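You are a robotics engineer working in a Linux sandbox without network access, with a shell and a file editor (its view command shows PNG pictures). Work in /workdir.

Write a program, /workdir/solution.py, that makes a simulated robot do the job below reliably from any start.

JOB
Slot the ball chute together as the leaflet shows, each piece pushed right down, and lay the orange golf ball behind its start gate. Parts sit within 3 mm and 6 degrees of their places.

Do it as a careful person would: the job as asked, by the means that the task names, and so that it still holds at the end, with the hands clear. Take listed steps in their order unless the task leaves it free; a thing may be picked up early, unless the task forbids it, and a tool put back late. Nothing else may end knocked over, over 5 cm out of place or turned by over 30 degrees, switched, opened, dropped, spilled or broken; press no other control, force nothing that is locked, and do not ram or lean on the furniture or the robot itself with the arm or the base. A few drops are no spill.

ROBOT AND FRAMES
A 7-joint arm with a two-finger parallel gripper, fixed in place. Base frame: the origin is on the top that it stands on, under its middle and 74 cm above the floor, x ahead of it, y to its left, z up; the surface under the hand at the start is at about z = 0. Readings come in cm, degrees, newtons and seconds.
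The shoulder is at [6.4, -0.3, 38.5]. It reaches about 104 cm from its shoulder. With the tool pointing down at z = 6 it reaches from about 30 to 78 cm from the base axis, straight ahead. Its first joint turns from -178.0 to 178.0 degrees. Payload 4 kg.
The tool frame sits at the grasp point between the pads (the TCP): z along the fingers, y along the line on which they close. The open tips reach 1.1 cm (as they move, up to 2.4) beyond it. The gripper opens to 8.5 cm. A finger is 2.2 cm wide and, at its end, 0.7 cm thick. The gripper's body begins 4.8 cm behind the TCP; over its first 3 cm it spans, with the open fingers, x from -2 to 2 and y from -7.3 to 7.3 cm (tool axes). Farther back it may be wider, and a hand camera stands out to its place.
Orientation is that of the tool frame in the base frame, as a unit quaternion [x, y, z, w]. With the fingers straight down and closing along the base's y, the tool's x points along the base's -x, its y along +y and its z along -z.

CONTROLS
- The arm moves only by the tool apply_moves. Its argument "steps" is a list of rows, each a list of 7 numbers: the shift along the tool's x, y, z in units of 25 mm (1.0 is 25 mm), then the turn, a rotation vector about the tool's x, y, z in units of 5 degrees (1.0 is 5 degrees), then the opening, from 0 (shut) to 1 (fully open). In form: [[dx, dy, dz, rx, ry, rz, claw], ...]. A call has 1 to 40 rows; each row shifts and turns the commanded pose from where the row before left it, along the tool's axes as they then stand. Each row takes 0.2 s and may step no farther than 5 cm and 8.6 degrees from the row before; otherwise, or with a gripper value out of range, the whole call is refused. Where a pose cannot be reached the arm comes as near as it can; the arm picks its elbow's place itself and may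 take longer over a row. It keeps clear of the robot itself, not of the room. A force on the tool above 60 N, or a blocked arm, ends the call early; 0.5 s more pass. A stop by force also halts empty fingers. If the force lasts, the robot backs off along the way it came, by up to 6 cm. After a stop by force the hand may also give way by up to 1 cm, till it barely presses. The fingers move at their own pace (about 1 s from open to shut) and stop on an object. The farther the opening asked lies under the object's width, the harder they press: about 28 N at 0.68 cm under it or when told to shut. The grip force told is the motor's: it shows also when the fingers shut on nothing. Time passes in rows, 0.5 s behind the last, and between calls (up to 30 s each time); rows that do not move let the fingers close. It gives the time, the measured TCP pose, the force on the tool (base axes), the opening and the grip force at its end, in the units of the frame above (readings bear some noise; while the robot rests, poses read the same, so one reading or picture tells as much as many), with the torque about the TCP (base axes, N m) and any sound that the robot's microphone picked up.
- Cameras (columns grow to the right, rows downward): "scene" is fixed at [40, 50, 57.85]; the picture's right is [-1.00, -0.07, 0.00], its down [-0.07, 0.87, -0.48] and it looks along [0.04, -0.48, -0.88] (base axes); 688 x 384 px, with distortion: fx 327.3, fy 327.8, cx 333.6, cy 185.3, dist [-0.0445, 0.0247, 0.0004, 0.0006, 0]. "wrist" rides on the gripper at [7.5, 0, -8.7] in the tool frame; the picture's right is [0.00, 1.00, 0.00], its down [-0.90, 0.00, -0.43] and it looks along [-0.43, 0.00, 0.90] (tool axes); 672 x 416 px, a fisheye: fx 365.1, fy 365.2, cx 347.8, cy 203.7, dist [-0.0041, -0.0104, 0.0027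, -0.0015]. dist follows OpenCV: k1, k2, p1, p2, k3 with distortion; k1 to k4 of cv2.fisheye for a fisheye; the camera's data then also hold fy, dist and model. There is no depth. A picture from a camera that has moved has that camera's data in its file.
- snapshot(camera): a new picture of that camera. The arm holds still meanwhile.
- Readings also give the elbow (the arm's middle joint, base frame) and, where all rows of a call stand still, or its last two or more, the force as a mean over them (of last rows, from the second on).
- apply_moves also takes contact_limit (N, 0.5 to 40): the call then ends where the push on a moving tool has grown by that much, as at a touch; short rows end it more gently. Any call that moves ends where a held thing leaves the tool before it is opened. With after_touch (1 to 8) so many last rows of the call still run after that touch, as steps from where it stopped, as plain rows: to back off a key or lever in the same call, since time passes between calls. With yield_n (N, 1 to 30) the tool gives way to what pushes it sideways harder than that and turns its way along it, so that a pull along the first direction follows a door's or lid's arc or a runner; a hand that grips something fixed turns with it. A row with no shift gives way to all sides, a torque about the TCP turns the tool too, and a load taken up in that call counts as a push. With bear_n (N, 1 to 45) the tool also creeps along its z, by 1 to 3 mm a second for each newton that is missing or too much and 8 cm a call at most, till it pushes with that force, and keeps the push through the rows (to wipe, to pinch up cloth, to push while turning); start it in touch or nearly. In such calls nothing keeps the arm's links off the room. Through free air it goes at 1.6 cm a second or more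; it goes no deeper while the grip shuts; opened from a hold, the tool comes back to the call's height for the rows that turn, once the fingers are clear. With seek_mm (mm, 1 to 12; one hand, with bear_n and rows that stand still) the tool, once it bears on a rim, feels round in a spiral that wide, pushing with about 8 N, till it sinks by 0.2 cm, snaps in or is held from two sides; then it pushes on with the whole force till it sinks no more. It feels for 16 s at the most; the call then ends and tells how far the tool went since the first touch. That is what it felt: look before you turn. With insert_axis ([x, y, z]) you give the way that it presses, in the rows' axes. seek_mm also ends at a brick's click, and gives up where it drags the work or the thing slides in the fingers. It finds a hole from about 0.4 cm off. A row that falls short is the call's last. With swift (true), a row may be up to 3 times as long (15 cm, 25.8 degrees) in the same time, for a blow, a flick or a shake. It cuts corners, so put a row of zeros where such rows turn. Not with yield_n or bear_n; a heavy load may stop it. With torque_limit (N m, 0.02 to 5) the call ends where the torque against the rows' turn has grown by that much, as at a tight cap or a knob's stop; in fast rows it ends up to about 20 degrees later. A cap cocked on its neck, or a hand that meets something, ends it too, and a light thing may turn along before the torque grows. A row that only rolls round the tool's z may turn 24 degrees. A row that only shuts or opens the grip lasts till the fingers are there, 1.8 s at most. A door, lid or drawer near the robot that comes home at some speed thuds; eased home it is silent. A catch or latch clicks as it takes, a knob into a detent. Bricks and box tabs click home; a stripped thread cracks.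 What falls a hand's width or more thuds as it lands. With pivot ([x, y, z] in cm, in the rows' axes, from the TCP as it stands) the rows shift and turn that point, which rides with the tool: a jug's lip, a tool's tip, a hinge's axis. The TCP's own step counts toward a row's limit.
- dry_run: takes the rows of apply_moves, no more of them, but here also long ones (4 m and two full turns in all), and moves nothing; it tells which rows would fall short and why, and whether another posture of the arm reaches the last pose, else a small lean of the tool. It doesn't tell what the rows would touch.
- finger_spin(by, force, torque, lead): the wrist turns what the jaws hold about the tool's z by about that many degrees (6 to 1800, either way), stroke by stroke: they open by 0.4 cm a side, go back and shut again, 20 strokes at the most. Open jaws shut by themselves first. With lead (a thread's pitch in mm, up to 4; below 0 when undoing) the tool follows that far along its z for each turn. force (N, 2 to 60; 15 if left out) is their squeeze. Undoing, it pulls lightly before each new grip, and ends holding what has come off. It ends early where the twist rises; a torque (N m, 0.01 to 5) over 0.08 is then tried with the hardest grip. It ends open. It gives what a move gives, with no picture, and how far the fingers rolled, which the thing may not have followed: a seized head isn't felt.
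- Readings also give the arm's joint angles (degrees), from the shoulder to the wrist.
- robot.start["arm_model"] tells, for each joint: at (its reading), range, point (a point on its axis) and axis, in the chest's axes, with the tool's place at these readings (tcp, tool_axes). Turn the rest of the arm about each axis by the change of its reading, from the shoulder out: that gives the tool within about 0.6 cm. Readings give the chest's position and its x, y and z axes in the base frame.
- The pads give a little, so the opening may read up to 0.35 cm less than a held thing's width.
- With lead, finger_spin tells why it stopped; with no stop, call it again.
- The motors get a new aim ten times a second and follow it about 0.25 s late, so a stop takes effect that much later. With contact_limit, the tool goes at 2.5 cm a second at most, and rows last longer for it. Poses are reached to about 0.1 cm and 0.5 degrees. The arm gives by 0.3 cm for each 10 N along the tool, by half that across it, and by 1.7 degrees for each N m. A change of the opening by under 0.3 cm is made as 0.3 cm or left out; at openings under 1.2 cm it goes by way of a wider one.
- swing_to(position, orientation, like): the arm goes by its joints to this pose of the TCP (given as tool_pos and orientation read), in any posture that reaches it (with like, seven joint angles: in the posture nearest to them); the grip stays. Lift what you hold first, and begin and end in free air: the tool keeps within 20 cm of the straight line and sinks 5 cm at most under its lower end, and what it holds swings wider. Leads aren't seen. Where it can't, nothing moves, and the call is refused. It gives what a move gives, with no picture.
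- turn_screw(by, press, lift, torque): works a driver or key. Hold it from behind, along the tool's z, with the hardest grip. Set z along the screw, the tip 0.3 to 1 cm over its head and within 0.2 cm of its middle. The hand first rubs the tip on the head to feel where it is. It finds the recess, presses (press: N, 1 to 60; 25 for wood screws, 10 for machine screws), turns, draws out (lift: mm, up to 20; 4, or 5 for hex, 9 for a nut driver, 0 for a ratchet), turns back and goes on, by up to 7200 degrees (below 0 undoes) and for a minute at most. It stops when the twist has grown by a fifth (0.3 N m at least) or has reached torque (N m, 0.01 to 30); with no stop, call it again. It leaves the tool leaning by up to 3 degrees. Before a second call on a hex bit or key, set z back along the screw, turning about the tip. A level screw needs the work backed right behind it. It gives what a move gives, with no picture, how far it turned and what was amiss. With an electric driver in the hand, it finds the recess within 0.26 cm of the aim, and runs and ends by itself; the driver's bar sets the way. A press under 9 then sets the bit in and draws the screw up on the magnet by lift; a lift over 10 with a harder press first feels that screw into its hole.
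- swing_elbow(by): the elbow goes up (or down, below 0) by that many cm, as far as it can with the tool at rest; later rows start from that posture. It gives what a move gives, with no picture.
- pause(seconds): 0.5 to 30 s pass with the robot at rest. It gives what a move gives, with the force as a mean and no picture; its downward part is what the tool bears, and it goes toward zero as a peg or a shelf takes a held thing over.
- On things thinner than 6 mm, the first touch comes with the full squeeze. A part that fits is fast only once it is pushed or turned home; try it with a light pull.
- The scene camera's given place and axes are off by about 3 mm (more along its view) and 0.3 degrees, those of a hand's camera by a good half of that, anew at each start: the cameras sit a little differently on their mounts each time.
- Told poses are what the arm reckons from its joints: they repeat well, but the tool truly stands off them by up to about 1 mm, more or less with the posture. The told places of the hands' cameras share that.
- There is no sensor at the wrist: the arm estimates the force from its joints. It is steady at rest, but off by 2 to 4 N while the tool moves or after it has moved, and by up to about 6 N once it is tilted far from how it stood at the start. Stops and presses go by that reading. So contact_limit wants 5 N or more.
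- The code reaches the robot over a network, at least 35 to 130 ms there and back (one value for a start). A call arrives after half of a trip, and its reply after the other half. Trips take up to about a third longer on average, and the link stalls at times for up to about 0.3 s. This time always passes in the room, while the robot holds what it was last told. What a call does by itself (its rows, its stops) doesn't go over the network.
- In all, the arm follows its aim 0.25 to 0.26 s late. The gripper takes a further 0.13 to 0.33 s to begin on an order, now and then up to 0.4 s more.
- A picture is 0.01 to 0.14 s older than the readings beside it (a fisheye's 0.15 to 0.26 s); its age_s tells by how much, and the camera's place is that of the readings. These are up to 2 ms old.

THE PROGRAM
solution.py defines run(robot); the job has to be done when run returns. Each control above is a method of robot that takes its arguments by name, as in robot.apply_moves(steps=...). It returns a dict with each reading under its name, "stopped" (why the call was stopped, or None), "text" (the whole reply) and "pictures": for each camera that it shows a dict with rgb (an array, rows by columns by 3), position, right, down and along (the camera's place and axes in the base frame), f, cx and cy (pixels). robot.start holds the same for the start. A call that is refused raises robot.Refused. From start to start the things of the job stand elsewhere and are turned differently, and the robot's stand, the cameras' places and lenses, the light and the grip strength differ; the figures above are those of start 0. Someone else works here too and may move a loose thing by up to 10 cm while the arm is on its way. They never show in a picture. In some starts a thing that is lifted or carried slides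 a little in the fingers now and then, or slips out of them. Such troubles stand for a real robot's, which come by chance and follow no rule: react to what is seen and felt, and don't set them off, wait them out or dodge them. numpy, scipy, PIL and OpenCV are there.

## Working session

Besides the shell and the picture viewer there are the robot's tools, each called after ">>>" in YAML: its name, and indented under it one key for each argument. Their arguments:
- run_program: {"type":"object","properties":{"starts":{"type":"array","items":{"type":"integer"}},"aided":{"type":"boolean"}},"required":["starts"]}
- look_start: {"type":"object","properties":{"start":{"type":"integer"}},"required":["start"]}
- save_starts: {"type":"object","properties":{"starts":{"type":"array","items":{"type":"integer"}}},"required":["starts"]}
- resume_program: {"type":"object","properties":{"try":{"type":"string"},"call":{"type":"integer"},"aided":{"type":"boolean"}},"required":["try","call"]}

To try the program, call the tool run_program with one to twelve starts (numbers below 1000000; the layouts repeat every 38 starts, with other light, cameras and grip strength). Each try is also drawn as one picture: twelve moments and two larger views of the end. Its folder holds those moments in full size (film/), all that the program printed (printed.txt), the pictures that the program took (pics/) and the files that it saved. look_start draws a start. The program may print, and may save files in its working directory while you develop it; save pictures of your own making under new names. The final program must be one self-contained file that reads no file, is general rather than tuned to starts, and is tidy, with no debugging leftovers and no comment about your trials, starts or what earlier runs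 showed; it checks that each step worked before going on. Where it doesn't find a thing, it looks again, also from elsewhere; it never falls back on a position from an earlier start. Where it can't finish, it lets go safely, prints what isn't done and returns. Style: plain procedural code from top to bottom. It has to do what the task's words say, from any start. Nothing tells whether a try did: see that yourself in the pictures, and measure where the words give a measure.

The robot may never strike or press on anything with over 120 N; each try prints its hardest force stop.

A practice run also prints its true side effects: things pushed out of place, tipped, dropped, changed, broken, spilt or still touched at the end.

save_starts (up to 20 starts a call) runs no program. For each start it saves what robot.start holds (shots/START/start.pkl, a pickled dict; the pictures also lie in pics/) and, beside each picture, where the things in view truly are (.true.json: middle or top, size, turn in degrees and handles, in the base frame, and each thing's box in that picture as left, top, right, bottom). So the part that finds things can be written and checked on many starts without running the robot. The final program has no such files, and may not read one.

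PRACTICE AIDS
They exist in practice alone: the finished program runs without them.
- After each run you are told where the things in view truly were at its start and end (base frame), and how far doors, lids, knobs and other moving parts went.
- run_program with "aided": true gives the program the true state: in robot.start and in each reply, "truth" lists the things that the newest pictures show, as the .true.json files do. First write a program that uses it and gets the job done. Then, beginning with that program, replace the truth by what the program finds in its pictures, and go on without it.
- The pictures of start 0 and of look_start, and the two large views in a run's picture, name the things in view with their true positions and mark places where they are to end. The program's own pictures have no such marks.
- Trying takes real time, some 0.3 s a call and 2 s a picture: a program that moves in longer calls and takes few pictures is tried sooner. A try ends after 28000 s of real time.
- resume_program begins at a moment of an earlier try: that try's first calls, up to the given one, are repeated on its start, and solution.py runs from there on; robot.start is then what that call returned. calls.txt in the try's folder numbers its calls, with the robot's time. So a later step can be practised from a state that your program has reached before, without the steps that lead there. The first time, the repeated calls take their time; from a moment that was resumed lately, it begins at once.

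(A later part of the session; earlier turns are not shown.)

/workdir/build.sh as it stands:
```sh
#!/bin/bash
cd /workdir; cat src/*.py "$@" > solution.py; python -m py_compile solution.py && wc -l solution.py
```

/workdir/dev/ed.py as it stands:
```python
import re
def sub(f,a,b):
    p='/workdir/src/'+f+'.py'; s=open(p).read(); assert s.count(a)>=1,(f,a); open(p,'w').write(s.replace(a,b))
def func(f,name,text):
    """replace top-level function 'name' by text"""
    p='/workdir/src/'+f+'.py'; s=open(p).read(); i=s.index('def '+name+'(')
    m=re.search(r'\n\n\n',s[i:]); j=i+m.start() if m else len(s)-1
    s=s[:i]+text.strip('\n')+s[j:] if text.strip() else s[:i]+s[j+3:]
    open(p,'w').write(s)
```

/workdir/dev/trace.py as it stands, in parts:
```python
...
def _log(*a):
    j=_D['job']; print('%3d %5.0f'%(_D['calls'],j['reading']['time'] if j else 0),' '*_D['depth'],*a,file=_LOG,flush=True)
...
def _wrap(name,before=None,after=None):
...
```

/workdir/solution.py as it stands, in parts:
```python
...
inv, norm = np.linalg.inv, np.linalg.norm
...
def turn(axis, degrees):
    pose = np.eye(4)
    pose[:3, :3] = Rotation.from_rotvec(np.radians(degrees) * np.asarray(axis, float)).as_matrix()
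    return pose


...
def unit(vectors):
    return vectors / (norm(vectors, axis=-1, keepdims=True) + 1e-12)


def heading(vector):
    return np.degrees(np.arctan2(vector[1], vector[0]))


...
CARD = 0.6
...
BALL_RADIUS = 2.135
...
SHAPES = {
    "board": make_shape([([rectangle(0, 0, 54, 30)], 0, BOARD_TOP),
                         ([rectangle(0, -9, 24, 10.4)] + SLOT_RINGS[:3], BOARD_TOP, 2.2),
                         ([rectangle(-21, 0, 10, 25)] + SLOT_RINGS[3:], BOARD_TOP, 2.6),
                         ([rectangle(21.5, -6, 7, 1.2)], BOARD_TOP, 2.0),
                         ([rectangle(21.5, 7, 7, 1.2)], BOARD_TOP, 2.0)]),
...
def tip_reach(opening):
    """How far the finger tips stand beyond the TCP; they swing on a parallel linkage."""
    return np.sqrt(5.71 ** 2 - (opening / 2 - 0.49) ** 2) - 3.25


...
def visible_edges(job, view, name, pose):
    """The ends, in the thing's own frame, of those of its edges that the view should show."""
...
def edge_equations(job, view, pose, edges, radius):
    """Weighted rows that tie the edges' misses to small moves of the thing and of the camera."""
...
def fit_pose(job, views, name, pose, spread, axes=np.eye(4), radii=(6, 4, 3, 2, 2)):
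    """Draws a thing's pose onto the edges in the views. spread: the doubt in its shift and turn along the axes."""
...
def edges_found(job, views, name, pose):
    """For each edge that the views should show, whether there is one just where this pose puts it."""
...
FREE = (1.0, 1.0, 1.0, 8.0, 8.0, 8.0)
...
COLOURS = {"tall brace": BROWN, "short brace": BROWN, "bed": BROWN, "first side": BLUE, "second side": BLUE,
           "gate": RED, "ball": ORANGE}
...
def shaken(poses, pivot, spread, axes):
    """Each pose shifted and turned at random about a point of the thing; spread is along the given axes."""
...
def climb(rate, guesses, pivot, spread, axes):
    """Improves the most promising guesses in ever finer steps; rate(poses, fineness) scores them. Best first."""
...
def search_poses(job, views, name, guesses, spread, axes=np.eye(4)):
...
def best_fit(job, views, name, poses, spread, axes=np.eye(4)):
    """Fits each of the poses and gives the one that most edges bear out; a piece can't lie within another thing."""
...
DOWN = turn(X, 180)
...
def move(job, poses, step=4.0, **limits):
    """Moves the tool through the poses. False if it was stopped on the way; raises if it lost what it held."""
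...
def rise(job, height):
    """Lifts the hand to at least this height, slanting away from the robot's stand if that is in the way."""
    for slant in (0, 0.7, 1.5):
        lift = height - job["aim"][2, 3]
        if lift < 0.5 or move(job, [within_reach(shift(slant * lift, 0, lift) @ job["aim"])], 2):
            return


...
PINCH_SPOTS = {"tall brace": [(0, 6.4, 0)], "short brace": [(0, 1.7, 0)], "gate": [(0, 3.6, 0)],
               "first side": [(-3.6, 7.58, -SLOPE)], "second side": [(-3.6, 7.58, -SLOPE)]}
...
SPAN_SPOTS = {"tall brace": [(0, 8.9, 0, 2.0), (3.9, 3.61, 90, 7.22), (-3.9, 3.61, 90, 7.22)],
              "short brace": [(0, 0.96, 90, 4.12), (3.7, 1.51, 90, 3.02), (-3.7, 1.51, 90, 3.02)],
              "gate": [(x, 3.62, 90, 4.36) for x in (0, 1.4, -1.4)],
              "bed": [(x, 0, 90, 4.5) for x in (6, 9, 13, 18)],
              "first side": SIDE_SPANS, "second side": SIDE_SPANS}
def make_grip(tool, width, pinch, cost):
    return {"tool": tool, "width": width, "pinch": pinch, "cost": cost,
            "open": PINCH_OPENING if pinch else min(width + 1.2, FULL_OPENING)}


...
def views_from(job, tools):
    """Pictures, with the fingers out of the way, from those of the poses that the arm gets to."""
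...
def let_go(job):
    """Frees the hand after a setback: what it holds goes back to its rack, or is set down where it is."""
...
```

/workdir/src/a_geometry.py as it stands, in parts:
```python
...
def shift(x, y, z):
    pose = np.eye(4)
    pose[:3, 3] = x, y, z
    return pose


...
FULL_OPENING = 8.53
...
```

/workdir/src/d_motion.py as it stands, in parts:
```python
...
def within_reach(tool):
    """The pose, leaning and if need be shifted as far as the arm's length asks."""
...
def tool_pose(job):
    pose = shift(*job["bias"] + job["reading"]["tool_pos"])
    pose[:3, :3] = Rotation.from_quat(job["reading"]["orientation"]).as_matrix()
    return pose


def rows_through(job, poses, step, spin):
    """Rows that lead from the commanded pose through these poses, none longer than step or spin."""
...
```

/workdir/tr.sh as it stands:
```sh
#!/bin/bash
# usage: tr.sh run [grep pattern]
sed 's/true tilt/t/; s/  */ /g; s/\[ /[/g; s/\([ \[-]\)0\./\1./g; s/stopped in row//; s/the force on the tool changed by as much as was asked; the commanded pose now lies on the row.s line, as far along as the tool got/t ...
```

```bash
cd /workdir; for r in runs/024_*; do r=$(basename $r); echo == $r; ./tr.sh $r 'SLID|BLOCK|LETGO|STOP|DRY|HEARD|FORCE|SWING|False|real time' 150; ./tr.sh $r 'fingers [34]\.[0-9]+ 4\.[2-9]|PLAN bed' 130; done
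```

```text
== 024_start63
413 510 real time 383 [-7 -70 24 -83] [62 4 99 124]
136 172 PLAN bed span [5.44 -.40 1.47 -162.68 3.78 -28.68] seat [-8.50 .00 7.65 .00 20.00 .00] wrist [70.83 51.51 -99.11] [58.89 5
146 190 fingers 3.95 4.52 20.6 [-1.5, .5, -.6] [51.1, 86.7, 56.1, 32.9, -43.0, 54.7, -77.7]
382 470 fingers 3.57 4.26 27.3 [-.4, -.5, 1.7] [19.5, 79.1, 31.0, 37.7, -54.2, 70.2, -82.1]
== 024_start86
159 205 SLID bed .91 [-.02 .00 .08 -.48 -2.08 -.16] 4.47 
267 340 SLID second side .96 [.12 -.00 .57 -.00 .05 -.00] .63 
289 368 SLID second side .92 [.25 .00 .32 .00 -.35 -.00] .63 
422 516 real time 392 [-38 -51 4 -94] [34 23 91 118]
141 175 PLAN bed span [6.00 .00 .78 180.00 .00 .00] seat [-8.50 .00 7.65 .00 20.00 .00] wrist [66.19 56.03 -70.73] [52.58 54.99 15
150 195 fingers 3.95 4.47 11.3 [-1.4, 2.1, 1.8] [73.5, 71.6, 6.9, 52.4, -7.7, 56.2, -66.6]
390 479 fingers 3.57 4.24 13.4 [-.6, -.8, .5] [50.8, 63.3, -10.0, 70.0, 12.0, 47.8, -18.1]
== 024_start87
164 199 SLID bed .97 [-.00 -.01 -.01 .23 -4.80 .35] 4.48 
283 343 SLID second side .85 [.10 .00 .37 .00 -1.79 .00] .63 
418 506 real time 378 [-24 -48 4 -79] [46 4 104 84]
148 172 PLAN bed span [5.63 -.07 1.02 -173.38 1.07 -30.57] seat [-8.50 .00 7.65 .00 20.00 .00] wrist [71.51 64.18 -90.38] [52.79 4
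155 188 fingers 3.95 4.51 18.0 [-.3, .4, -.7] [88.7, 84.4, 36.1, 28.5, -18.2, 63.8, -79.3]
384 466 fingers 3.57 4.23 23.0 [.4, -.1, .6] [64.2, 74.7, 13.1, 40.6, -13.8, 66.0, -9.8]
== 024_start88
 1 0 STOP  2: the arm was blocked (arm near the robot's body); the commanded pose is now the measured one [.2, 2.0, 1.0] [92.5, 27.2, -7.8, 92.3, 3.9,
419 486 real time 379 [-44 -44 2 -105] [32 28 101 79]
139 160 PLAN bed span [6.00 .00 .78 180.00 .00 .00] seat [-8.50 .00 7.65 .00 20.00 .00] wrist [69.43 63.61 -76.30] [55.83 60.35 11
150 180 fingers 3.95 4.48 15.1 [-1.4, 1.8, 1.4] [76.5, 77.2, 2.1, 38.5, -2.5, 63.9, -75.1]
384 447 fingers 3.57 4.26 17.3 [-2.3, 1.7, 1.5] [54.9, 66.0, -15.8, 64.6, 18.5, 51.7, -28.3]
== 024_start90
157 193 SLID bed .82 [.07 .00 -.20 2.96 -.69 1.06] 4.51 
283 338 SLID second side .91 [.20 .00 .39 .00 -1.52 -.00] .64 
434 506 real time 395 [-14 -59 17 -84] [53 -6 100 85]
140 166 PLAN bed span [5.44 -.32 1.49 -165.60 3.07 -29.20] seat [-8.50 .00 7.65 .00 20.00 .00] wrist [71.66 58.41 -97.56] [57.08 4
148 183 fingers 3.95 4.51 12.2 [.3, -1.5, -.2] [93.8, 86.0, 43.3, 26.7, -26.2, 59.5, -84.5]
401 468 fingers 3.57 4.24 12.4 [2.2, -.7, -.8] [70.6, 79.8, 22.1, 29.2, -22.8, 73.1, -13.9]
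== 024_start92
215 269 SLID first side .91 [.07 .00 .14 -.00 -2.22 -.00] .65 
219 276 SLID first side .89 [.06 .00 .23 .00 -1.74 .00] .65 
281 352 SLID second side .86 [.21 -.00 .27 .00 -2.95 -.00] .65 
420 515 real time 404 [-23 -75 4 -81] [49 13 95 103]
143 173 PLAN bed span [6.00 .00 .78 180.00 .00 .00] seat [-8.50 .00 7.65 .00 20.00 .00] wrist [66.34 56.45 -70.81] [52.75 55.29 15
150 191 fingers 3.95 4.48 24.1 [.7, -.6, -.7] [78.2, 72.5, 19.7, 52.3, -22.2, 58.4, -59.7]
388 477 fingers 3.57 4.24 24.5 [-.5, -.6, -1.4] [56.4, 62.7, 1.6, 70.2, -2.0, 47.1, -9.2]
== 024_start94
430 516 real time 382 [-25 -70 4 -82] [38 15 93 96]
144 172 PLAN bed span [6.00 .00 .78 180.00 .00 .00] seat [-8.50 .00 7.65 .00 20.00 .00] wrist [66.18 55.57 -70.97] [52.86 55.41 15
148 187 fingers 3.95 4.49 23.2 [.7, -.2, 1.1] [77.7, 72.0, 18.1, 53.2, -20.7, 56.8, -60.3]
397 477 fingers 3.57 4.25 27.1 [.1, -1.0, .1] [55.7, 62.7, -.2, 70.2, .6, 46.7, -11.6]
== 024_start97
423 485 real time 375 [-34 -30 10 -89] [36 11 98 66]
141 160 PLAN bed span [5.44 -.32 1.49 -165.60 3.07 -29.20] seat [-8.50 .00 7.65 .00 20.00 .00] wrist [71.65 58.49 -97.83] [56.97 4
152 178 fingers 3.95 4.52 22.5 [1.5, 1.5, .6] [91.1, 84.1, 28.0, 27.5, -9.1, 57.3, -89.1]
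391 446 fingers 3.57 4.25 23.1 [-.2, 1.4, -.3] [67.0, 79.3, 5.6, 29.0, -5.8, 71.9, -19.1]
```

View /workdir/runs/024_start94/film.png

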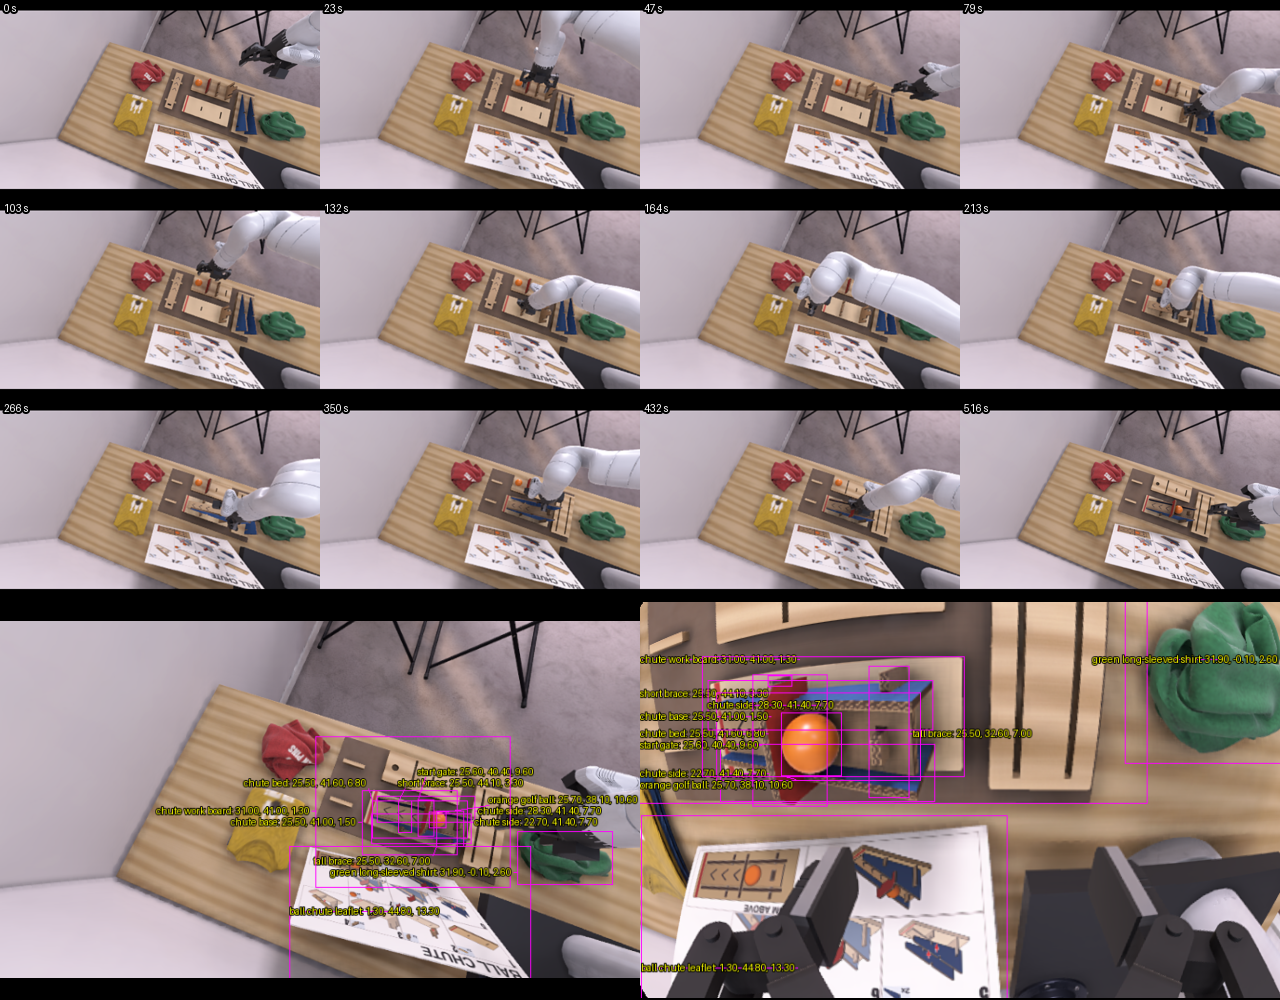

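```bash
cd /workdir && head -3 runs/024_start88/trace.txt | cut -c1-260; head -5 runs/024_start88/calls.txt | cut -c1-200; for r in 86 87 90 92; do echo == $r; ./tr.sh 024_start$r 'side|fingers 0' 150; done
```

```text
  1     0    STOP stopped in row 2: the arm was blocked (arm near the robot's body); the commanded pose is now the measured one [0.2, 2.0, 1.0] [92.5, 27.2, -7.8, 92.3, 3.9, 60.7, 78.6]
 22    35  survey mount [ 0.22 -0.05  0.24 -0.16  0.02 -0.05] bias [-0.07 -0.04 -0.12] base [ 0.03  5.51  2.40  0.00 -0.00  0.01] 2.31 
 34    48  inspect tall brace True 0.87 moved [ 0.01 -0.06 -0.04 -0.09 -0.26  0.21]  
1 0.8 s apply_moves
2 1.8 s apply_moves
3 8.2 s dry_run
4 14.2 s apply_moves
5 15.2 s pause
== 86
 44 66 fingers 0 .63 22.3 [-.2, .9, 1.3] [44.5, 49.6, 9.5, 94.3, -18.9, 45.9, -23.6]
 95 125 fingers 0 .63 22.1 [.4, 1.6, .4] [54.4, 54.8, 11.0, 93.6, -17.5, 33.5, -33.6]
197 251 inspect first side True .94 moved [-.05 .02 -.03 -.13 .10 -.39] 
197 251 PLAN first side pinch [-3.36 8.96 -.00 89.75 -7.85 -7.85] seat [.00 2.85 .00 90.00 .00 .00] wrist [35.23 23.92 -24.24] [46.07 41.04 16.98] 0s
204 263 fingers 0 .63 22.4 [.5, 1.0, -.7] [40.2, 39.6, .4, 125.0, -16.5, 24.3, -24.0]
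209 267 grip first side .99 [-.00 -.00 .00 -.00 -.00 .00] .63 
213 273 grip first side .95 [-.00 -.00 .00 -.00 -.00 .00] .63 
224 289 grip first side .94 [-.00 .00 .00 -.00 -.00 -.00] .63 
224 289 lower first side [.00 .00 .00] miss [.06 .02 .02] [-.4, -1.9, 12.1]
240 308 inspect first side True .91 moved [-.12 -.07 .04 -.36 .24 .53] SEAT [-.11 .01 -.04] [-.49 -.10 .35] 
252 321 inspect second side True .98 moved [-.07 .00 -.04 -.07 .05 -.25] 
252 321 PLAN second side pinch [-3.12 8.90 -.00 89.00 -15.69 -15.69] seat [.00 -2.85 .00 90.00 .00 .00] wrist [36.80 34.05 -12.62] [53.24 58.36 18.49]
262 336 fingers 0 .63 22.3 [.5, .8, -.9] [27.0, 42.8, -2.1, 121.8, -14.1, 34.2, -15.5]
267 340 SLID second side .96 [.12 -.00 .57 -.00 .05 -.00] .63 
271 346 grip second side .92 [-.00 .00 -.00 .00 -.00 .00] .63 
289 368 SLID second side .92 [.25 .00 .32 .00 -.35 -.00] .63 
289 368 lower second side [.00 .00 .00] miss [.18 -.09 -.00] [.9, -1.4, 18.4]
305 387 inspect second side True .99 moved [-.20 -.04 -.11 .34 .02 .37] SEAT [-.05 .01 -.04] [.01 -.05 -.01] 
328 411 fingers 0 .63 22.3 [.4, 1.3, .5] [53.6, 57.5, 2.4, 82.7, -2.8, 40.1, -50.1]
== 87
 43 62 fingers 0 .63 24.1 [.2, .5, .6] [63.6, 53.4, 22.3, 86.8, -25.6, 45.1, -31.3]
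100 122 fingers 0 .63 23.1 [.8, .9, -.2] [65.4, 62.7, 21.7, 74.6, -26.5, 48.1, -36.9]
209 249 inspect first side True .92 moved [-.08 .01 .03 -.23 .03 -.25] 
209 249 PLAN first side pinch [-3.36 8.96 -.00 89.75 -7.85 -7.85] seat [.00 2.85 .00 90.00 .00 .00] wrist [42.40 32.39 -37.41] [55.66 54.29 15.33] 0s
218 263 fingers 0 .63 23.6 [1.6, .5, .5] [62.8, 44.4, 18.3, 112.2, -34.8, 37.3, -18.4]
223 267 grip first side .95 [-.00 .00 .00 .00 -.00 -.00] .63 
227 273 grip first side .86 [-.00 .00 .00 .00 -.00 -.00] .63 
236 288 grip first side .87 [-.00 .00 .00 .00 -.00 -.00] .63 
236 288 lower first side [.00 .00 .00] miss [.01 .00 -.01] [-.5, -1.4, 12.6]
252 306 inspect first side True .95 moved [-.05 -.05 -.01 -.29 -.26 .43] SEAT [-.10 .04 -.06] [-.59 -.19 .11] 
264 318 inspect second side True .97 moved [-.07 -.02 .01 .06 -.01 -.16] 
264 318 PLAN second side pinch [-3.36 8.96 -.00 89.75 -7.85 -7.85] seat [.00 -2.85 .00 90.00 .00 .00] wrist [38.53 27.47 -30.72] [57.68 57.01 20.29] 0
274 332 fingers 0 .63 23.2 [.9, -.6, .5] [56.9, 42.0, 16.0, 119.3, -34.5, 32.2, -12.8]
279 337 grip second side .95 [.00 .00 -.00 -.00 .00 .00] .63 
283 343 SLID second side .85 [.10 .00 .37 .00 -1.79 .00] .63 
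294 361 grip second side .85 [.00 -.00 -.00 -.00 -.00 -.00] .63 
294 361 lower second side [.00 .00 .00] miss [.05 -.06 .02] [-.5, -2.8, 12.6]
310 382 inspect second side True 1.0 moved [-.16 -.04 -.04 .33 .31 -.10] SEAT [-.09 -.02 -.02] [.19 -.01 .22] 
328 402 fingers 0 .63 23.1 [1.8, -.1, .0] [66.9, 66.4, 21.9, 62.8, -25.7, 54.1, -42.1]
== 90
 40 60 fingers 0 .64 20.5 [1.0, -.3, .0] [75.2, 55.9, 30.5, 84.4, -33.7, 49.0, -33.0]
 93 118 fingers 0 .64 19.6 [-.7, 1.0, -1.1] [74.0, 65.0, 26.7, 70.5, -31.4, 51.7, -40.9]
203 245 inspect first side True .94 moved [-.09 -.05 .01 -.49 .18 -.12] 
203 245 PLAN first side pinch [-3.36 8.96 -.00 89.75 -7.85 -7.85] seat [.00 2.85 .00 90.00 .00 .00] wrist [43.87 33.29 -46.13] [59.38 60.22 10.37] 0s
212 258 fingers 0 .64 20.8 [-.4, -2.6, -1.2] [77.7, 47.0, 26.6, 109.0, -43.0, 42.4, -21.3]
217 262 grip first side .98 [.00 .00 .00 -.00 -.00 .00] .64 
221 268 grip first side .93 [.00 .00 .00 -.00 -.00 .00] .64 
239 289 grip first side .94 [.00 .00 .00 -.00 -.00 .00] .64 
239 289 lower first side [.00 .00 .00] miss [.06 -.07 -.05] [-.7, -5.2, 12.9]
255 307 inspect first side True .9 moved [-.11 -.03 .01 -.19 .29 .22] SEAT [-.09 -.06 -.08] [-.34 -.15 .17] 
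267 318 inspect second side True .97 moved [-.10 -.05 .01 -.31 .15 -.11] 
267 318 PLAN second side pinch [-3.36 8.96 -.00 89.75 -7.85 -7.85] seat [.00 -2.85 .00 90.00 .00 .00] wrist [39.53 27.91 -39.74] [60.81 62.33 15.16] 0
278 334 fingers 0 .64 20.6 [.7, .6, 1.1] [73.9, 43.9, 25.0, 117.7, -44.8, 36.7, -13.7]
283 338 SLID second side .91 [.20 .00 .39 .00 -1.52 -.00] .64 
287 344 grip second side .86 [-.00 -.00 -.00 -.00 .00 .00] .64 
303 364 grip second side .87 [-.00 -.00 .00 -.00 .00 .00] .64 
303 364 lower second side [.00 .00 .00] miss [-.01 -.11 .00] [-.3, -4.3, 12.4]
319 382 inspect second side True .98 moved [-.12 -.04 -.12 .55 .18 -.10] SEAT [-.11 -.01 -.04] [.54 -.05 .01] 
342 405 fingers 0 .64 20.2 [.1, .1, -.8] [75.5, 71.7, 32.0, 52.8, -34.0, 63.7, -46.9]
== 92
 38 60 fingers 0 .65 41.6 [-.1, -.4, .7] [55.9, 52.1, 28.2, 94.7, -36.4, 51.5, -9.3]
 98 125 fingers 0 .65 40.7 [1.4, 1.2, -1.2] [64.5, 57.1, 27.2, 94.2, -38.4, 38.4, -17.0]
205 255 inspect first side True .9 moved [-.05 -.02 .00 -.51 .11 -.23] 
205 255 PLAN first side pinch [-3.36 8.96 -.00 89.75 -7.85 -7.85] seat [.00 2.85 .00 90.00 .00 .00] wrist [35.38 24.13 -25.74] [46.27 41.35 17.05] 0s
210 265 fingers 0 .65 40.9 [-.9, -.1, .8] [47.2, 40.1, 9.8, 125.0, -28.7, 26.7, -12.0]
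215 269 SLID first side .91 [.07 .00 .14 -.00 -2.22 -.00] .65 
219 276 SLID first side .89 [.06 .00 .23 .00 -1.74 .00] .65 
238 299 grip first side .88 [.00 .00 .00 .00 .00 .00] .65 
238 299 lower first side [.00 .00 .00] miss [.00 -.00 .02] [-1.6, -2.6, 16.1]
254 317 inspect first side True .94 moved [-.03 -.05 .02 -.40 -.45 .36] SEAT [-.11 -.01 -.03] [-.19 -.17 -.22] 
266 330 inspect second side True .97 moved [-.04 -.02 -.03 -.29 .09 -.17] 
266 330 PLAN second side pinch [-3.12 8.90 -.00 89.00 -15.69 -15.69] seat [.00 -2.85 .00 90.00 .00 .00] wrist [36.91 34.19 -13.28] [53.47 58.74 18.52]
272 342 fingers 0 .65 41.1 [-.2, -1.2, -.7] [35.5, 43.1, 10.0, 122.1, -26.9, 37.0, -2.4]
277 346 grip second side .98 [-.00 -.00 -.00 .00 -.00 .00] .65 
281 352 SLID second side .86 [.21 -.00 .27 .00 -2.95 -.00] .65 
301 376 grip second side .87 [-.00 -.00 .00 -.00 -.00 -.00] .65 
301 376 lower second side [.00 .00 .00] miss [.17 -.04 .07] [-1.0, -2.3, 16.0]
317 395 inspect second side True .97 moved [-.25 -.09 -.04 .02 .09 -.33] SEAT [-.01 .01 -.01] [-.03 -.03 .08] 
333 414 fingers 0 .65 40.6 [.4, 1.9, -1.5] [60.4, 58.2, 14.5, 82.5, -18.1, 42.1, -38.9]
```

View /workdir/runs/024_start88/film.png

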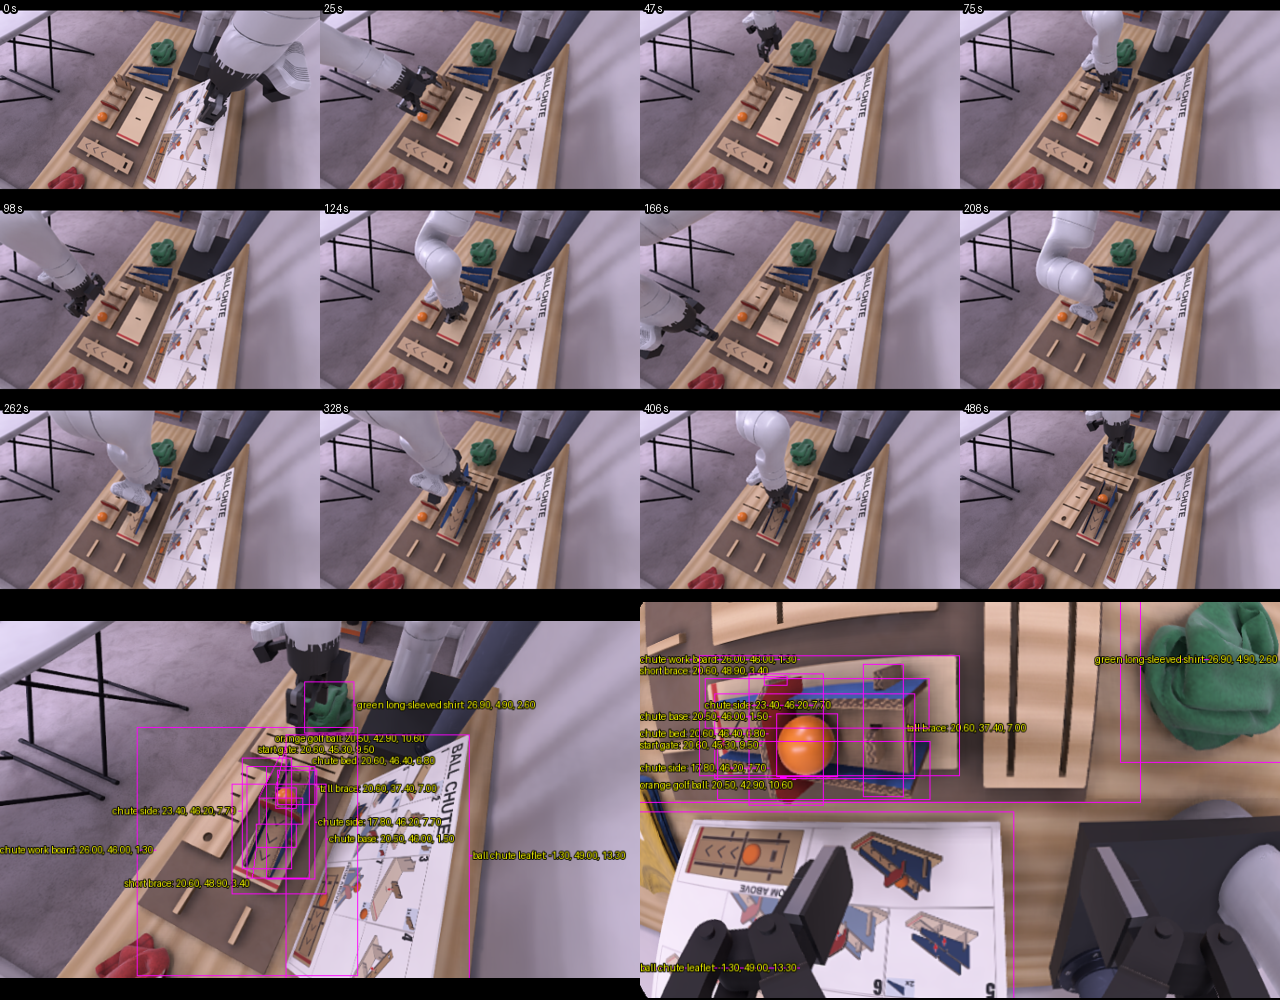

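```bash
cd /workdir && grep -h DRY runs/*/trace.txt | sed 's/^.*DRY//; s/[0-9.]\+/N/g' | cut -c1-150 | sort | uniq -c | sort -rn | head -8; grep -l "near the robot" runs/*/trace.txt | while read f; do echo $f $(grep "near the robot" $f | cut -c1-22); done; python - <<'E'
import pickle,glob,numpy as np
P=[]
for f in sorted(glob.glob('shots/*/start.pkl')):
    s=pickle.load(open(f,'rb')); m=s['arm_model']
    P.append(list(s['chest position'])+list(s['tool_pos']))
print(m if len(str(m))<1500 else str(m)[:1500]); P=np.array(P); print(P.min(0),P.max(0))
E
awk 'length>120 {print FILENAME": "FNR": "length}' src/*.py | wc -l; python -m pyflakes solution.py 2>&1 | head
```

```text
     12  row N, N (row N: joint N at its end (N is at the shoulder); short by N cm and N degrees; another posture of the arm reaches the last pose)
      6  row N, N, N (row N: joint N at its end (N is at the shoulder); short by N cm and N degrees; no clear posture reaches the last pose from here; it does
      5  row N, N, N, N, N, N, N (row N: joint N, N at its end (N is at the shoulder); short by N cm and N degrees; no clear posture reaches the last pose fro
      4  row N, N, N (row N: joint N, N at its end (N is at the shoulder); short by N cm and N degrees; no clear posture reaches the last pose from here; it d
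      3  row N (row N: joint N at its end (N is at the shoulder); short by N cm and N degrees; another posture of the arm reaches the last pose)
      2  row N, N, N, N, N, N, N, N, N, N, N (row N: joint N at its end (N is at the shoulder); short by N cm and N degrees; another posture of the arm reache
      2  row N, N, N, N (row N: joint N, N at its end (N is at the shoulder); short by N cm and N degrees; another posture of the arm reaches the last pose)
      2  row N (row N: joint N at its end (N is at the shoulder); short by N cm and N degrees; no clear posture reaches the last pose from here; it does with 
runs/024_start88/trace.txt 1 0 STOP stop
{'at': [74.38, 29.72, -6.63, 92.46, 3.9, 57.94, 97.71], 'range': [[-175.0, 175.0], [-126.0, 126.0], [-175.0, 175.0], [2.0, 145.0], [-175.0, 175.0], [-117.0, 117.0], [-175.0, 175.0]], 'point': [[6.0, 0.0, -12.83], [6.52, -0.14, 0.0], [9.94, 9.73, 18.27], [12.12, 19.88, 36.58], [13.89, 37.51, 25.59], [15.09, 46.42, 19.98], [15.09, 46.45, 3.23]], 'axis': [[0.0, 0.0, 1.0], [-0.9631, 0.2692, 0.0], [-0.1334, -0.4775, -0.8685], [-0.9836, 0.1708, 0.0573], [-0.1151, -0.8406, 0.5293], [-0.9908, 0.1354, -0.0005], [-0.0007, -0.0016, 1.0]], 'slides': [False, False, False, False, False, False, False], 'tcp': [15.1, 46.47, -10.97], 'tool_axes': [[-1.0, 0.0012, -0.0007], [0.0012, 1.0, 0.0016], [0.0007, 0.0016, -1.0]]}
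[-3.000e-02 -2.000e-02  3.846e+01 -1.287e+01 -2.212e+01  2.469e+01] [1.000e-02 2.000e-02 3.849e+01 5.422e+01 5.104e+01 3.562e+01]
16
python3.13: No module named pyflakes
```

```bash
cd /workdir && cat > dev/probe.py <<'E'


def run(robot):
    job = {"robot": robot, "reading": robot.start, "opening": FULL_OPENING, "mount": np.eye(4), "bias": np.zeros(3),
           "poses": {}, "done": [], "failed": [], "held": None}
    job["aim"] = tool_pose(job)
    print(job["aim"][:3,3])
    lift=32-job["aim"][2,3]
    for slant in (0,.7,1.5):
        r=robot.dry_run(steps=rows_through(job,[within_reach(shift(slant*lift,0,lift)@job["aim"])],100,180))
        print(slant,r["text"][:400])
E
./build.sh dev/probe.py; awk 'length>120 {print FILENAME": "FNR": "$0}' src/*.py | cut -c1-175
```

```text
1399 solution.py
src/b_vision.py: 75:         ends = [np.clip((z - points[:, 2]) / (toward[:, 2] + 1e-9), 0.25, far) for z in (low - margin / 2, high + margin / 2)]
src/b_vision.py: 95:     rim = Rotation.from_rotvec(np.linspace(0, 2 * np.pi, 49)[:, None] * unit(eye)).apply(unit(np.cross(eye, (1, 2, 0.1))))
src/b_vision.py: 188:                 of_thing, of_camera, miss = edge_equations(job, view, pose, visible_edges(job, view, name, pose), radius)
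src/b_vision.py: 201:     fits = [fit_pose(job, [view], "board", job["poses"]["board"], (0.05,) * 3 + (0.001,) * 3, radii=(5, 3, 2)) for view in views]
src/c_search.py: 35:     """For each of many poses, how well a thing's outline meets edges that have its colour within; clutter counts little."""
src/c_search.py: 53:         scores.append(((nearness[way, row, column] + 0.1 * (name in COLOURS)) * coloured[inner_row, inner_column]).mean(0))
src/c_search.py: 101:         return sum(found - 0.45 for found in edges_found(job, views, name, pose)) - 400 * np.clip(sunk - 0.2, 0, 0.5).mean()
src/c_search.py: 125:     poses = [pose for some in (guesses, askew) for pose in search_poses(job, views, name, some, (0.6, 0.6, 0.4, 7, 7, 5))]
src/c_search.py: 209:         best = climb(rate, guesses, pivot, np.sqrt(slid) * np.array([0.12, 0, 0.15, 0, 1, 0]) + (0, 0.03, 0, 0.3, 0, 0.3), np.eye(4))
src/d_motion.py: 157:                 job["reading"] = job["robot"].swing_to(position=job["reading"]["tool_pos"], orientation=job["reading"]["orientation"],
src/e_plan.py: 27:         return [make_grip(turn(Z, yaw) @ DOWN @ turn(Y, pitch) @ turn(X, roll) @ shift(0, 0, -1.45), 2 * BALL_RADIUS, False, 0)
src/e_plan.py: 35:         for face, flip, pitch, roll, depth in itertools.product((0, 180), (0, 180), (0, 20, -20, 35, -35, 45, -45, 55, -55),
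src/e_plan.py: 38:             tool = shift(x, y, 0) @ turn(Z, direction - 90 + flip) @ turn(X, face + roll) @ turn(Y, pitch) @ shift(0, 0, -back)
src/e_plan.py: 82:     return [(carrier, shift(x, y, z + CARD / 2) @ turn(Z, yaw) @ turn(X, face) @ shift(*-SHAPES[name]["middle"]), "flat")
src/f_job.py: 67:     views = first + views_from(job, [base @ turn(Z, yaw) @ turn(X, roll) @ turn(Y, -pitch) @ DOWN @ shift(0, 0, -distance)
src/f_job.py: 123:     """Looks closely at where a thing is thought to be, from more sides if it is astray; notes its pose if it is there."""
```

>>> run_program:
  starts: [88]
  aided: true

```text
start 88: the program ran to its end; ended at 0 s after 3 calls; force stops 0; side effects: none; picture: runs/025_start88/film.png
truly, at the start (base frame, cm): tall brace middle [35.0, 37.0, 6.8], turned -180.0 degrees; short brace middle [35.0, 43.0, 3.2], turned -180.0 degrees; chute bed middle [26.0, 67.5, 2.3], turned 0.0 degrees; chute side middle [26.0, 22.5, 6.3], turned 0.0 degrees; chute side middle [26.0, 27.5, 6.3], turned 0.0 degrees; start gate middle [35.0, 49.0, 3.9], turned -180.0 degrees; orange golf ball middle [35.0, 55.0, 4.0], turned 90.0 degrees; ball chute leaflet middle [-1.3, 49.0, 13.3], turned 91.0 degrees; chute base middle [20.5, 46.0, 1.5], turned 90.0 degrees; chute work board middle [26.0, 46.0, 1.3], turned 90.0 degrees
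truly, at the end (base frame, cm): tall brace middle [35.0, 37.0, 6.8], turned -180.0 degrees; short brace middle [35.0, 43.0, 3.2], turned -180.0 degrees; chute bed middle [26.0, 67.5, 2.3], turned 0.0 degrees; chute side middle [26.0, 22.5, 6.3], turned 0.0 degrees; chute side middle [26.0, 27.5, 6.3], turned 0.0 degrees; start gate middle [35.0, 49.0, 3.9], turned -180.0 degrees; orange golf ball middle [35.0, 55.0, 4.0], turned 90.0 degrees; ball chute leaflet middle [-1.3, 49.0, 13.3], turned 91.0 degrees; chute base middle [20.5, 46.0, 1.5], turned 90.0 degrees; chute work board middle [26.0, 46.0, 1.3], turned 90.0 degrees
[-0.47 45.97 29.71]
0 every row is in reach
0.7 every row is in reach
1.5 every row is in reach
```

```bash
cd /workdir && cp -r src src_024 && python - <<'E'
import sys; sys.path.insert(0,'dev')
from ed import sub, func
sub('b_vision','''        ends = [np.clip((z - points[:, 2]) / (toward[:, 2] + 1e-9), 0.25, far) for z in (low - margin / 2, high + margin / 2)]
''','''        faces = low - margin / 2, high + margin / 2
        ends = [np.clip((z - points[:, 2]) / (toward[:, 2] + 1e-9), 0.25, far) for z in faces]
''')
sub('b_vision','''    rim = Rotation.from_rotvec(np.linspace(0, 2 * np.pi, 49)[:, None] * unit(eye)).apply(unit(np.cross(eye, (1, 2, 0.1))))
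''','''    sideways = unit(np.cross(eye, (1, 2, 0.1)))
    rim = Rotation.from_rotvec(np.linspace(0, 2 * np.pi, 49)[:, None] * unit(eye)).apply(sideways)
''')
sub('b_vision','''                pose = job["poses"][name]
                of_thing, of_camera, miss = edge_equations(job, view, pose, visible_edges(job, view, name, pose), radius)
''','''                edges = visible_edges(job, view, name, job["poses"][name])
                of_thing, of_camera, miss = edge_equations(job, view, job["poses"][name], edges, radius)
''')
sub('b_vision','''    fits = [fit_pose(job, [view], "board", job["poses"]["board"], (0.05,) * 3 + (0.001,) * 3, radii=(5, 3, 2)) for view in views]
''','''    spread = (0.05, 0.05, 0.05, 0.001, 0.001, 0.001)
    fits = [fit_pose(job, [view], "board", job["poses"]["board"], spread, radii=(5, 3, 2)) for view in views]
''')
sub('c_search','''    """For each of many poses, how well a thing's outline meets edges that have its colour within; clutter counts little."""''',
'''    """For each pose, how well a thing's outline meets edges that have its colour within; clutter counts little."""''')
sub('c_search','''        scores.append(((nearness[way, row, column] + 0.1 * (name in COLOURS)) * coloured[inner_row, inner_column]).mean(0))
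''','''        merits = nearness[way, row, column] + 0.1 * (name in COLOURS)
        scores.append((merits * coloured[inner_row, inner_column]).mean(0))
''')
sub('c_search','''        return sum(found - 0.45 for found in edges_found(job, views, name, pose)) - 400 * np.clip(sunk - 0.2, 0, 0.5).mean()
''','''        evidence = sum(found - 0.45 for found in edges_found(job, views, name, pose))
        return evidence - 400 * np.clip(sunk - 0.2, 0, 0.5).mean()
''')
sub('c_search','''    poses = [pose for some in (guesses, askew) for pose in search_poses(job, views, name, some, (0.6, 0.6, 0.4, 7, 7, 5))]
    return best_fit(job, views, name, poses, FREE)
''','''    poses = [search_poses(job, views, name, some, (0.6, 0.6, 0.4, 7, 7, 5)) for some in (guesses, askew)]
    return best_fit(job, views, name, np.concatenate(poses), FREE)
''')
sub('c_search','''        guesses = shaken(np.tile(shift(0, 0, slid) @ held["place"], (count, 1, 1)), pivot, spread, np.eye(4))
        best = climb(rate, guesses, pivot, np.sqrt(slid) * np.array([0.12, 0, 0.15, 0, 1, 0]) + (0, 0.03, 0, 0.3, 0, 0.3), np.eye(4))
''','''        steps = np.sqrt(slid) * np.array([0.12, 0, 0.15, 0, 1, 0]) + (0, 0.03, 0, 0.3, 0, 0.3)
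        guesses = shaken(np.tile(shift(0, 0, slid) @ held["place"], (count, 1, 1)), pivot, spread, np.eye(4))
        best = climb(rate, guesses, pivot, steps, np.eye(4))
''')
sub('d_motion','''        if move(job, [high], 2):
            with contextlib.suppress(job["robot"].Refused):
                job["reading"] = job["robot"].swing_to(position=job["reading"]["tool_pos"], orientation=job["reading"]["orientation"],
                                                       like=[heading((x, y)), 30, 0, 80, 0, bend, roll])
''','''        if move(job, [high], 2):
            here = job["reading"]
            with contextlib.suppress(job["robot"].Refused):
                job["reading"] = job["robot"].swing_to(position=here["tool_pos"], orientation=here["orientation"],
                                                       like=[heading((x, y)), 30, 0, 80, 0, bend, roll])
''')
func('e_plan','grips_of','''
def grips_of(name):
    """The ways to hold a thing, each with the tool's pose in the thing's own frame."""
    grips = []
    if name == "ball":
        for yaw, pitch, roll in itertools.product(range(0, 360, 45), (0, 20, -20), (0, 15, -15)):
            tool = turn(Z, yaw) @ DOWN @ turn(Y, pitch) @ turn(X, roll) @ shift(0, 0, -1.45)
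            grips.append(make_grip(tool, 2 * BALL_RADIUS, False, 0))
        return grips
    for (x, y, best), angle, flip in itertools.product(PINCH_SPOTS.get(name, ()), range(-90, 91, 10), (0, 180)):
        tool = shift(x, y, 0) @ turn(Z, best + angle) @ turn(X, 90) @ turn(Z, flip) @ shift(0, 0, -1.4)
        grips.append(make_grip(tool, CARD, True, abs(angle) / 30))
    pitches = (0, 20, -20, 35, -35, 45, -45, 55, -55)
    rolls = (0, 4, -4, 8, -8, 12, -12, 15, -15) if name == "bed" else (0,)
    for rank, (x, y, direction, width) in enumerate(SPAN_SPOTS[name]):
        for face, flip, pitch, roll, depth in itertools.product((0, 180), (0, 180), pitches, rolls, (0.25, 0.9, 1.4)):
            back = tip_reach(width) - (depth - 1.1 * abs(np.sin(np.radians(pitch)))) / np.cos(np.radians(pitch))
            spot = shift(x, y, 0) @ turn(Z, direction - 90 + flip)
            tool = spot @ turn(X, face + roll) @ turn(Y, pitch) @ shift(0, 0, -back)
            grips.append(make_grip(tool, width, False, 0.3 * rank + abs(roll) / 5 + 2 * (1.4 - depth)))
    return grips
''')
sub('e_plan','''    return [(carrier, shift(x, y, z + CARD / 2) @ turn(Z, yaw) @ turn(X, face) @ shift(*-SHAPES[name]["middle"]), "flat")
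''','''    centred = shift(*-SHAPES[name]["middle"])
    return [(carrier, shift(x, y, z + CARD / 2) @ turn(Z, yaw) @ turn(X, face) @ centred, "flat")
''')
sub('f_job','''    views = first + views_from(job, [base @ turn(Z, yaw) @ turn(X, roll) @ turn(Y, -pitch) @ DOWN @ shift(0, 0, -distance)
                                     for yaw, roll, pitch, distance in ways])
''','''    tools = [base @ turn(Z, yaw) @ turn(X, roll) @ turn(Y, -pitch) @ DOWN @ shift(0, 0, -distance)
             for yaw, roll, pitch, distance in ways]
    views = first + views_from(job, tools)
''')
sub('f_job','''    """Looks closely at where a thing is thought to be, from more sides if it is astray; notes its pose if it is there."""''',
'''    """Looks closely at where a thing should be, from more sides if it is astray; notes its pose if it is there."""''')
sub('f_job','''    rise(job, 24)
    undone''','''    with contextlib.suppress(robot.Refused):
        let_go(job)
        rise(job, 24)
    undone''')
E
awk 'length>120 {print FILENAME": "FNR": "$0}' src/*.py | cut -c1-175
cat >> dev/trace.py <<'E'
def _mb(r,c,j,v,h):
    d=r[0][:3,3]-h['place'][:3,3]; _log('SLID' if norm(d)>.2 else 'grip','ball',round(float(r[1]),2),d,v['opening'])
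_wrap('match_ball',None,_mb)
E
./build.sh && python - <<'E'
import ast,re
s=open('/workdir/solution.py').read(); t=ast.parse(s)
names=[n.name for n in t.body if isinstance(n,ast.FunctionDef)]+[x.id for n in t.body if isinstance(n,ast.Assign) for tg in n.targets for x in ast.walk(tg) if isinstance(x,ast.Name)]
print([n for n in names if len(re.findall(r'\b'+n+r'\b',s))<2])
for f in ast.walk(t):
    if isinstance(f,ast.FunctionDef):
        st={x.id for x in ast.walk(f) if isinstance(x,ast.Name) and isinstance(x.ctx,ast.Store)}|{a.arg for a in f.args.args}
        ld={x.id for x in ast.walk(f) if isinstance(x,ast.Name) and isinstance(x.ctx,ast.Load)}
        if st-ld-{'_'}: print(f.name,st-ld)
E
./build.sh dev/trace.py
```

```text
1402 solution.py
['run']
1488 solution.py
```

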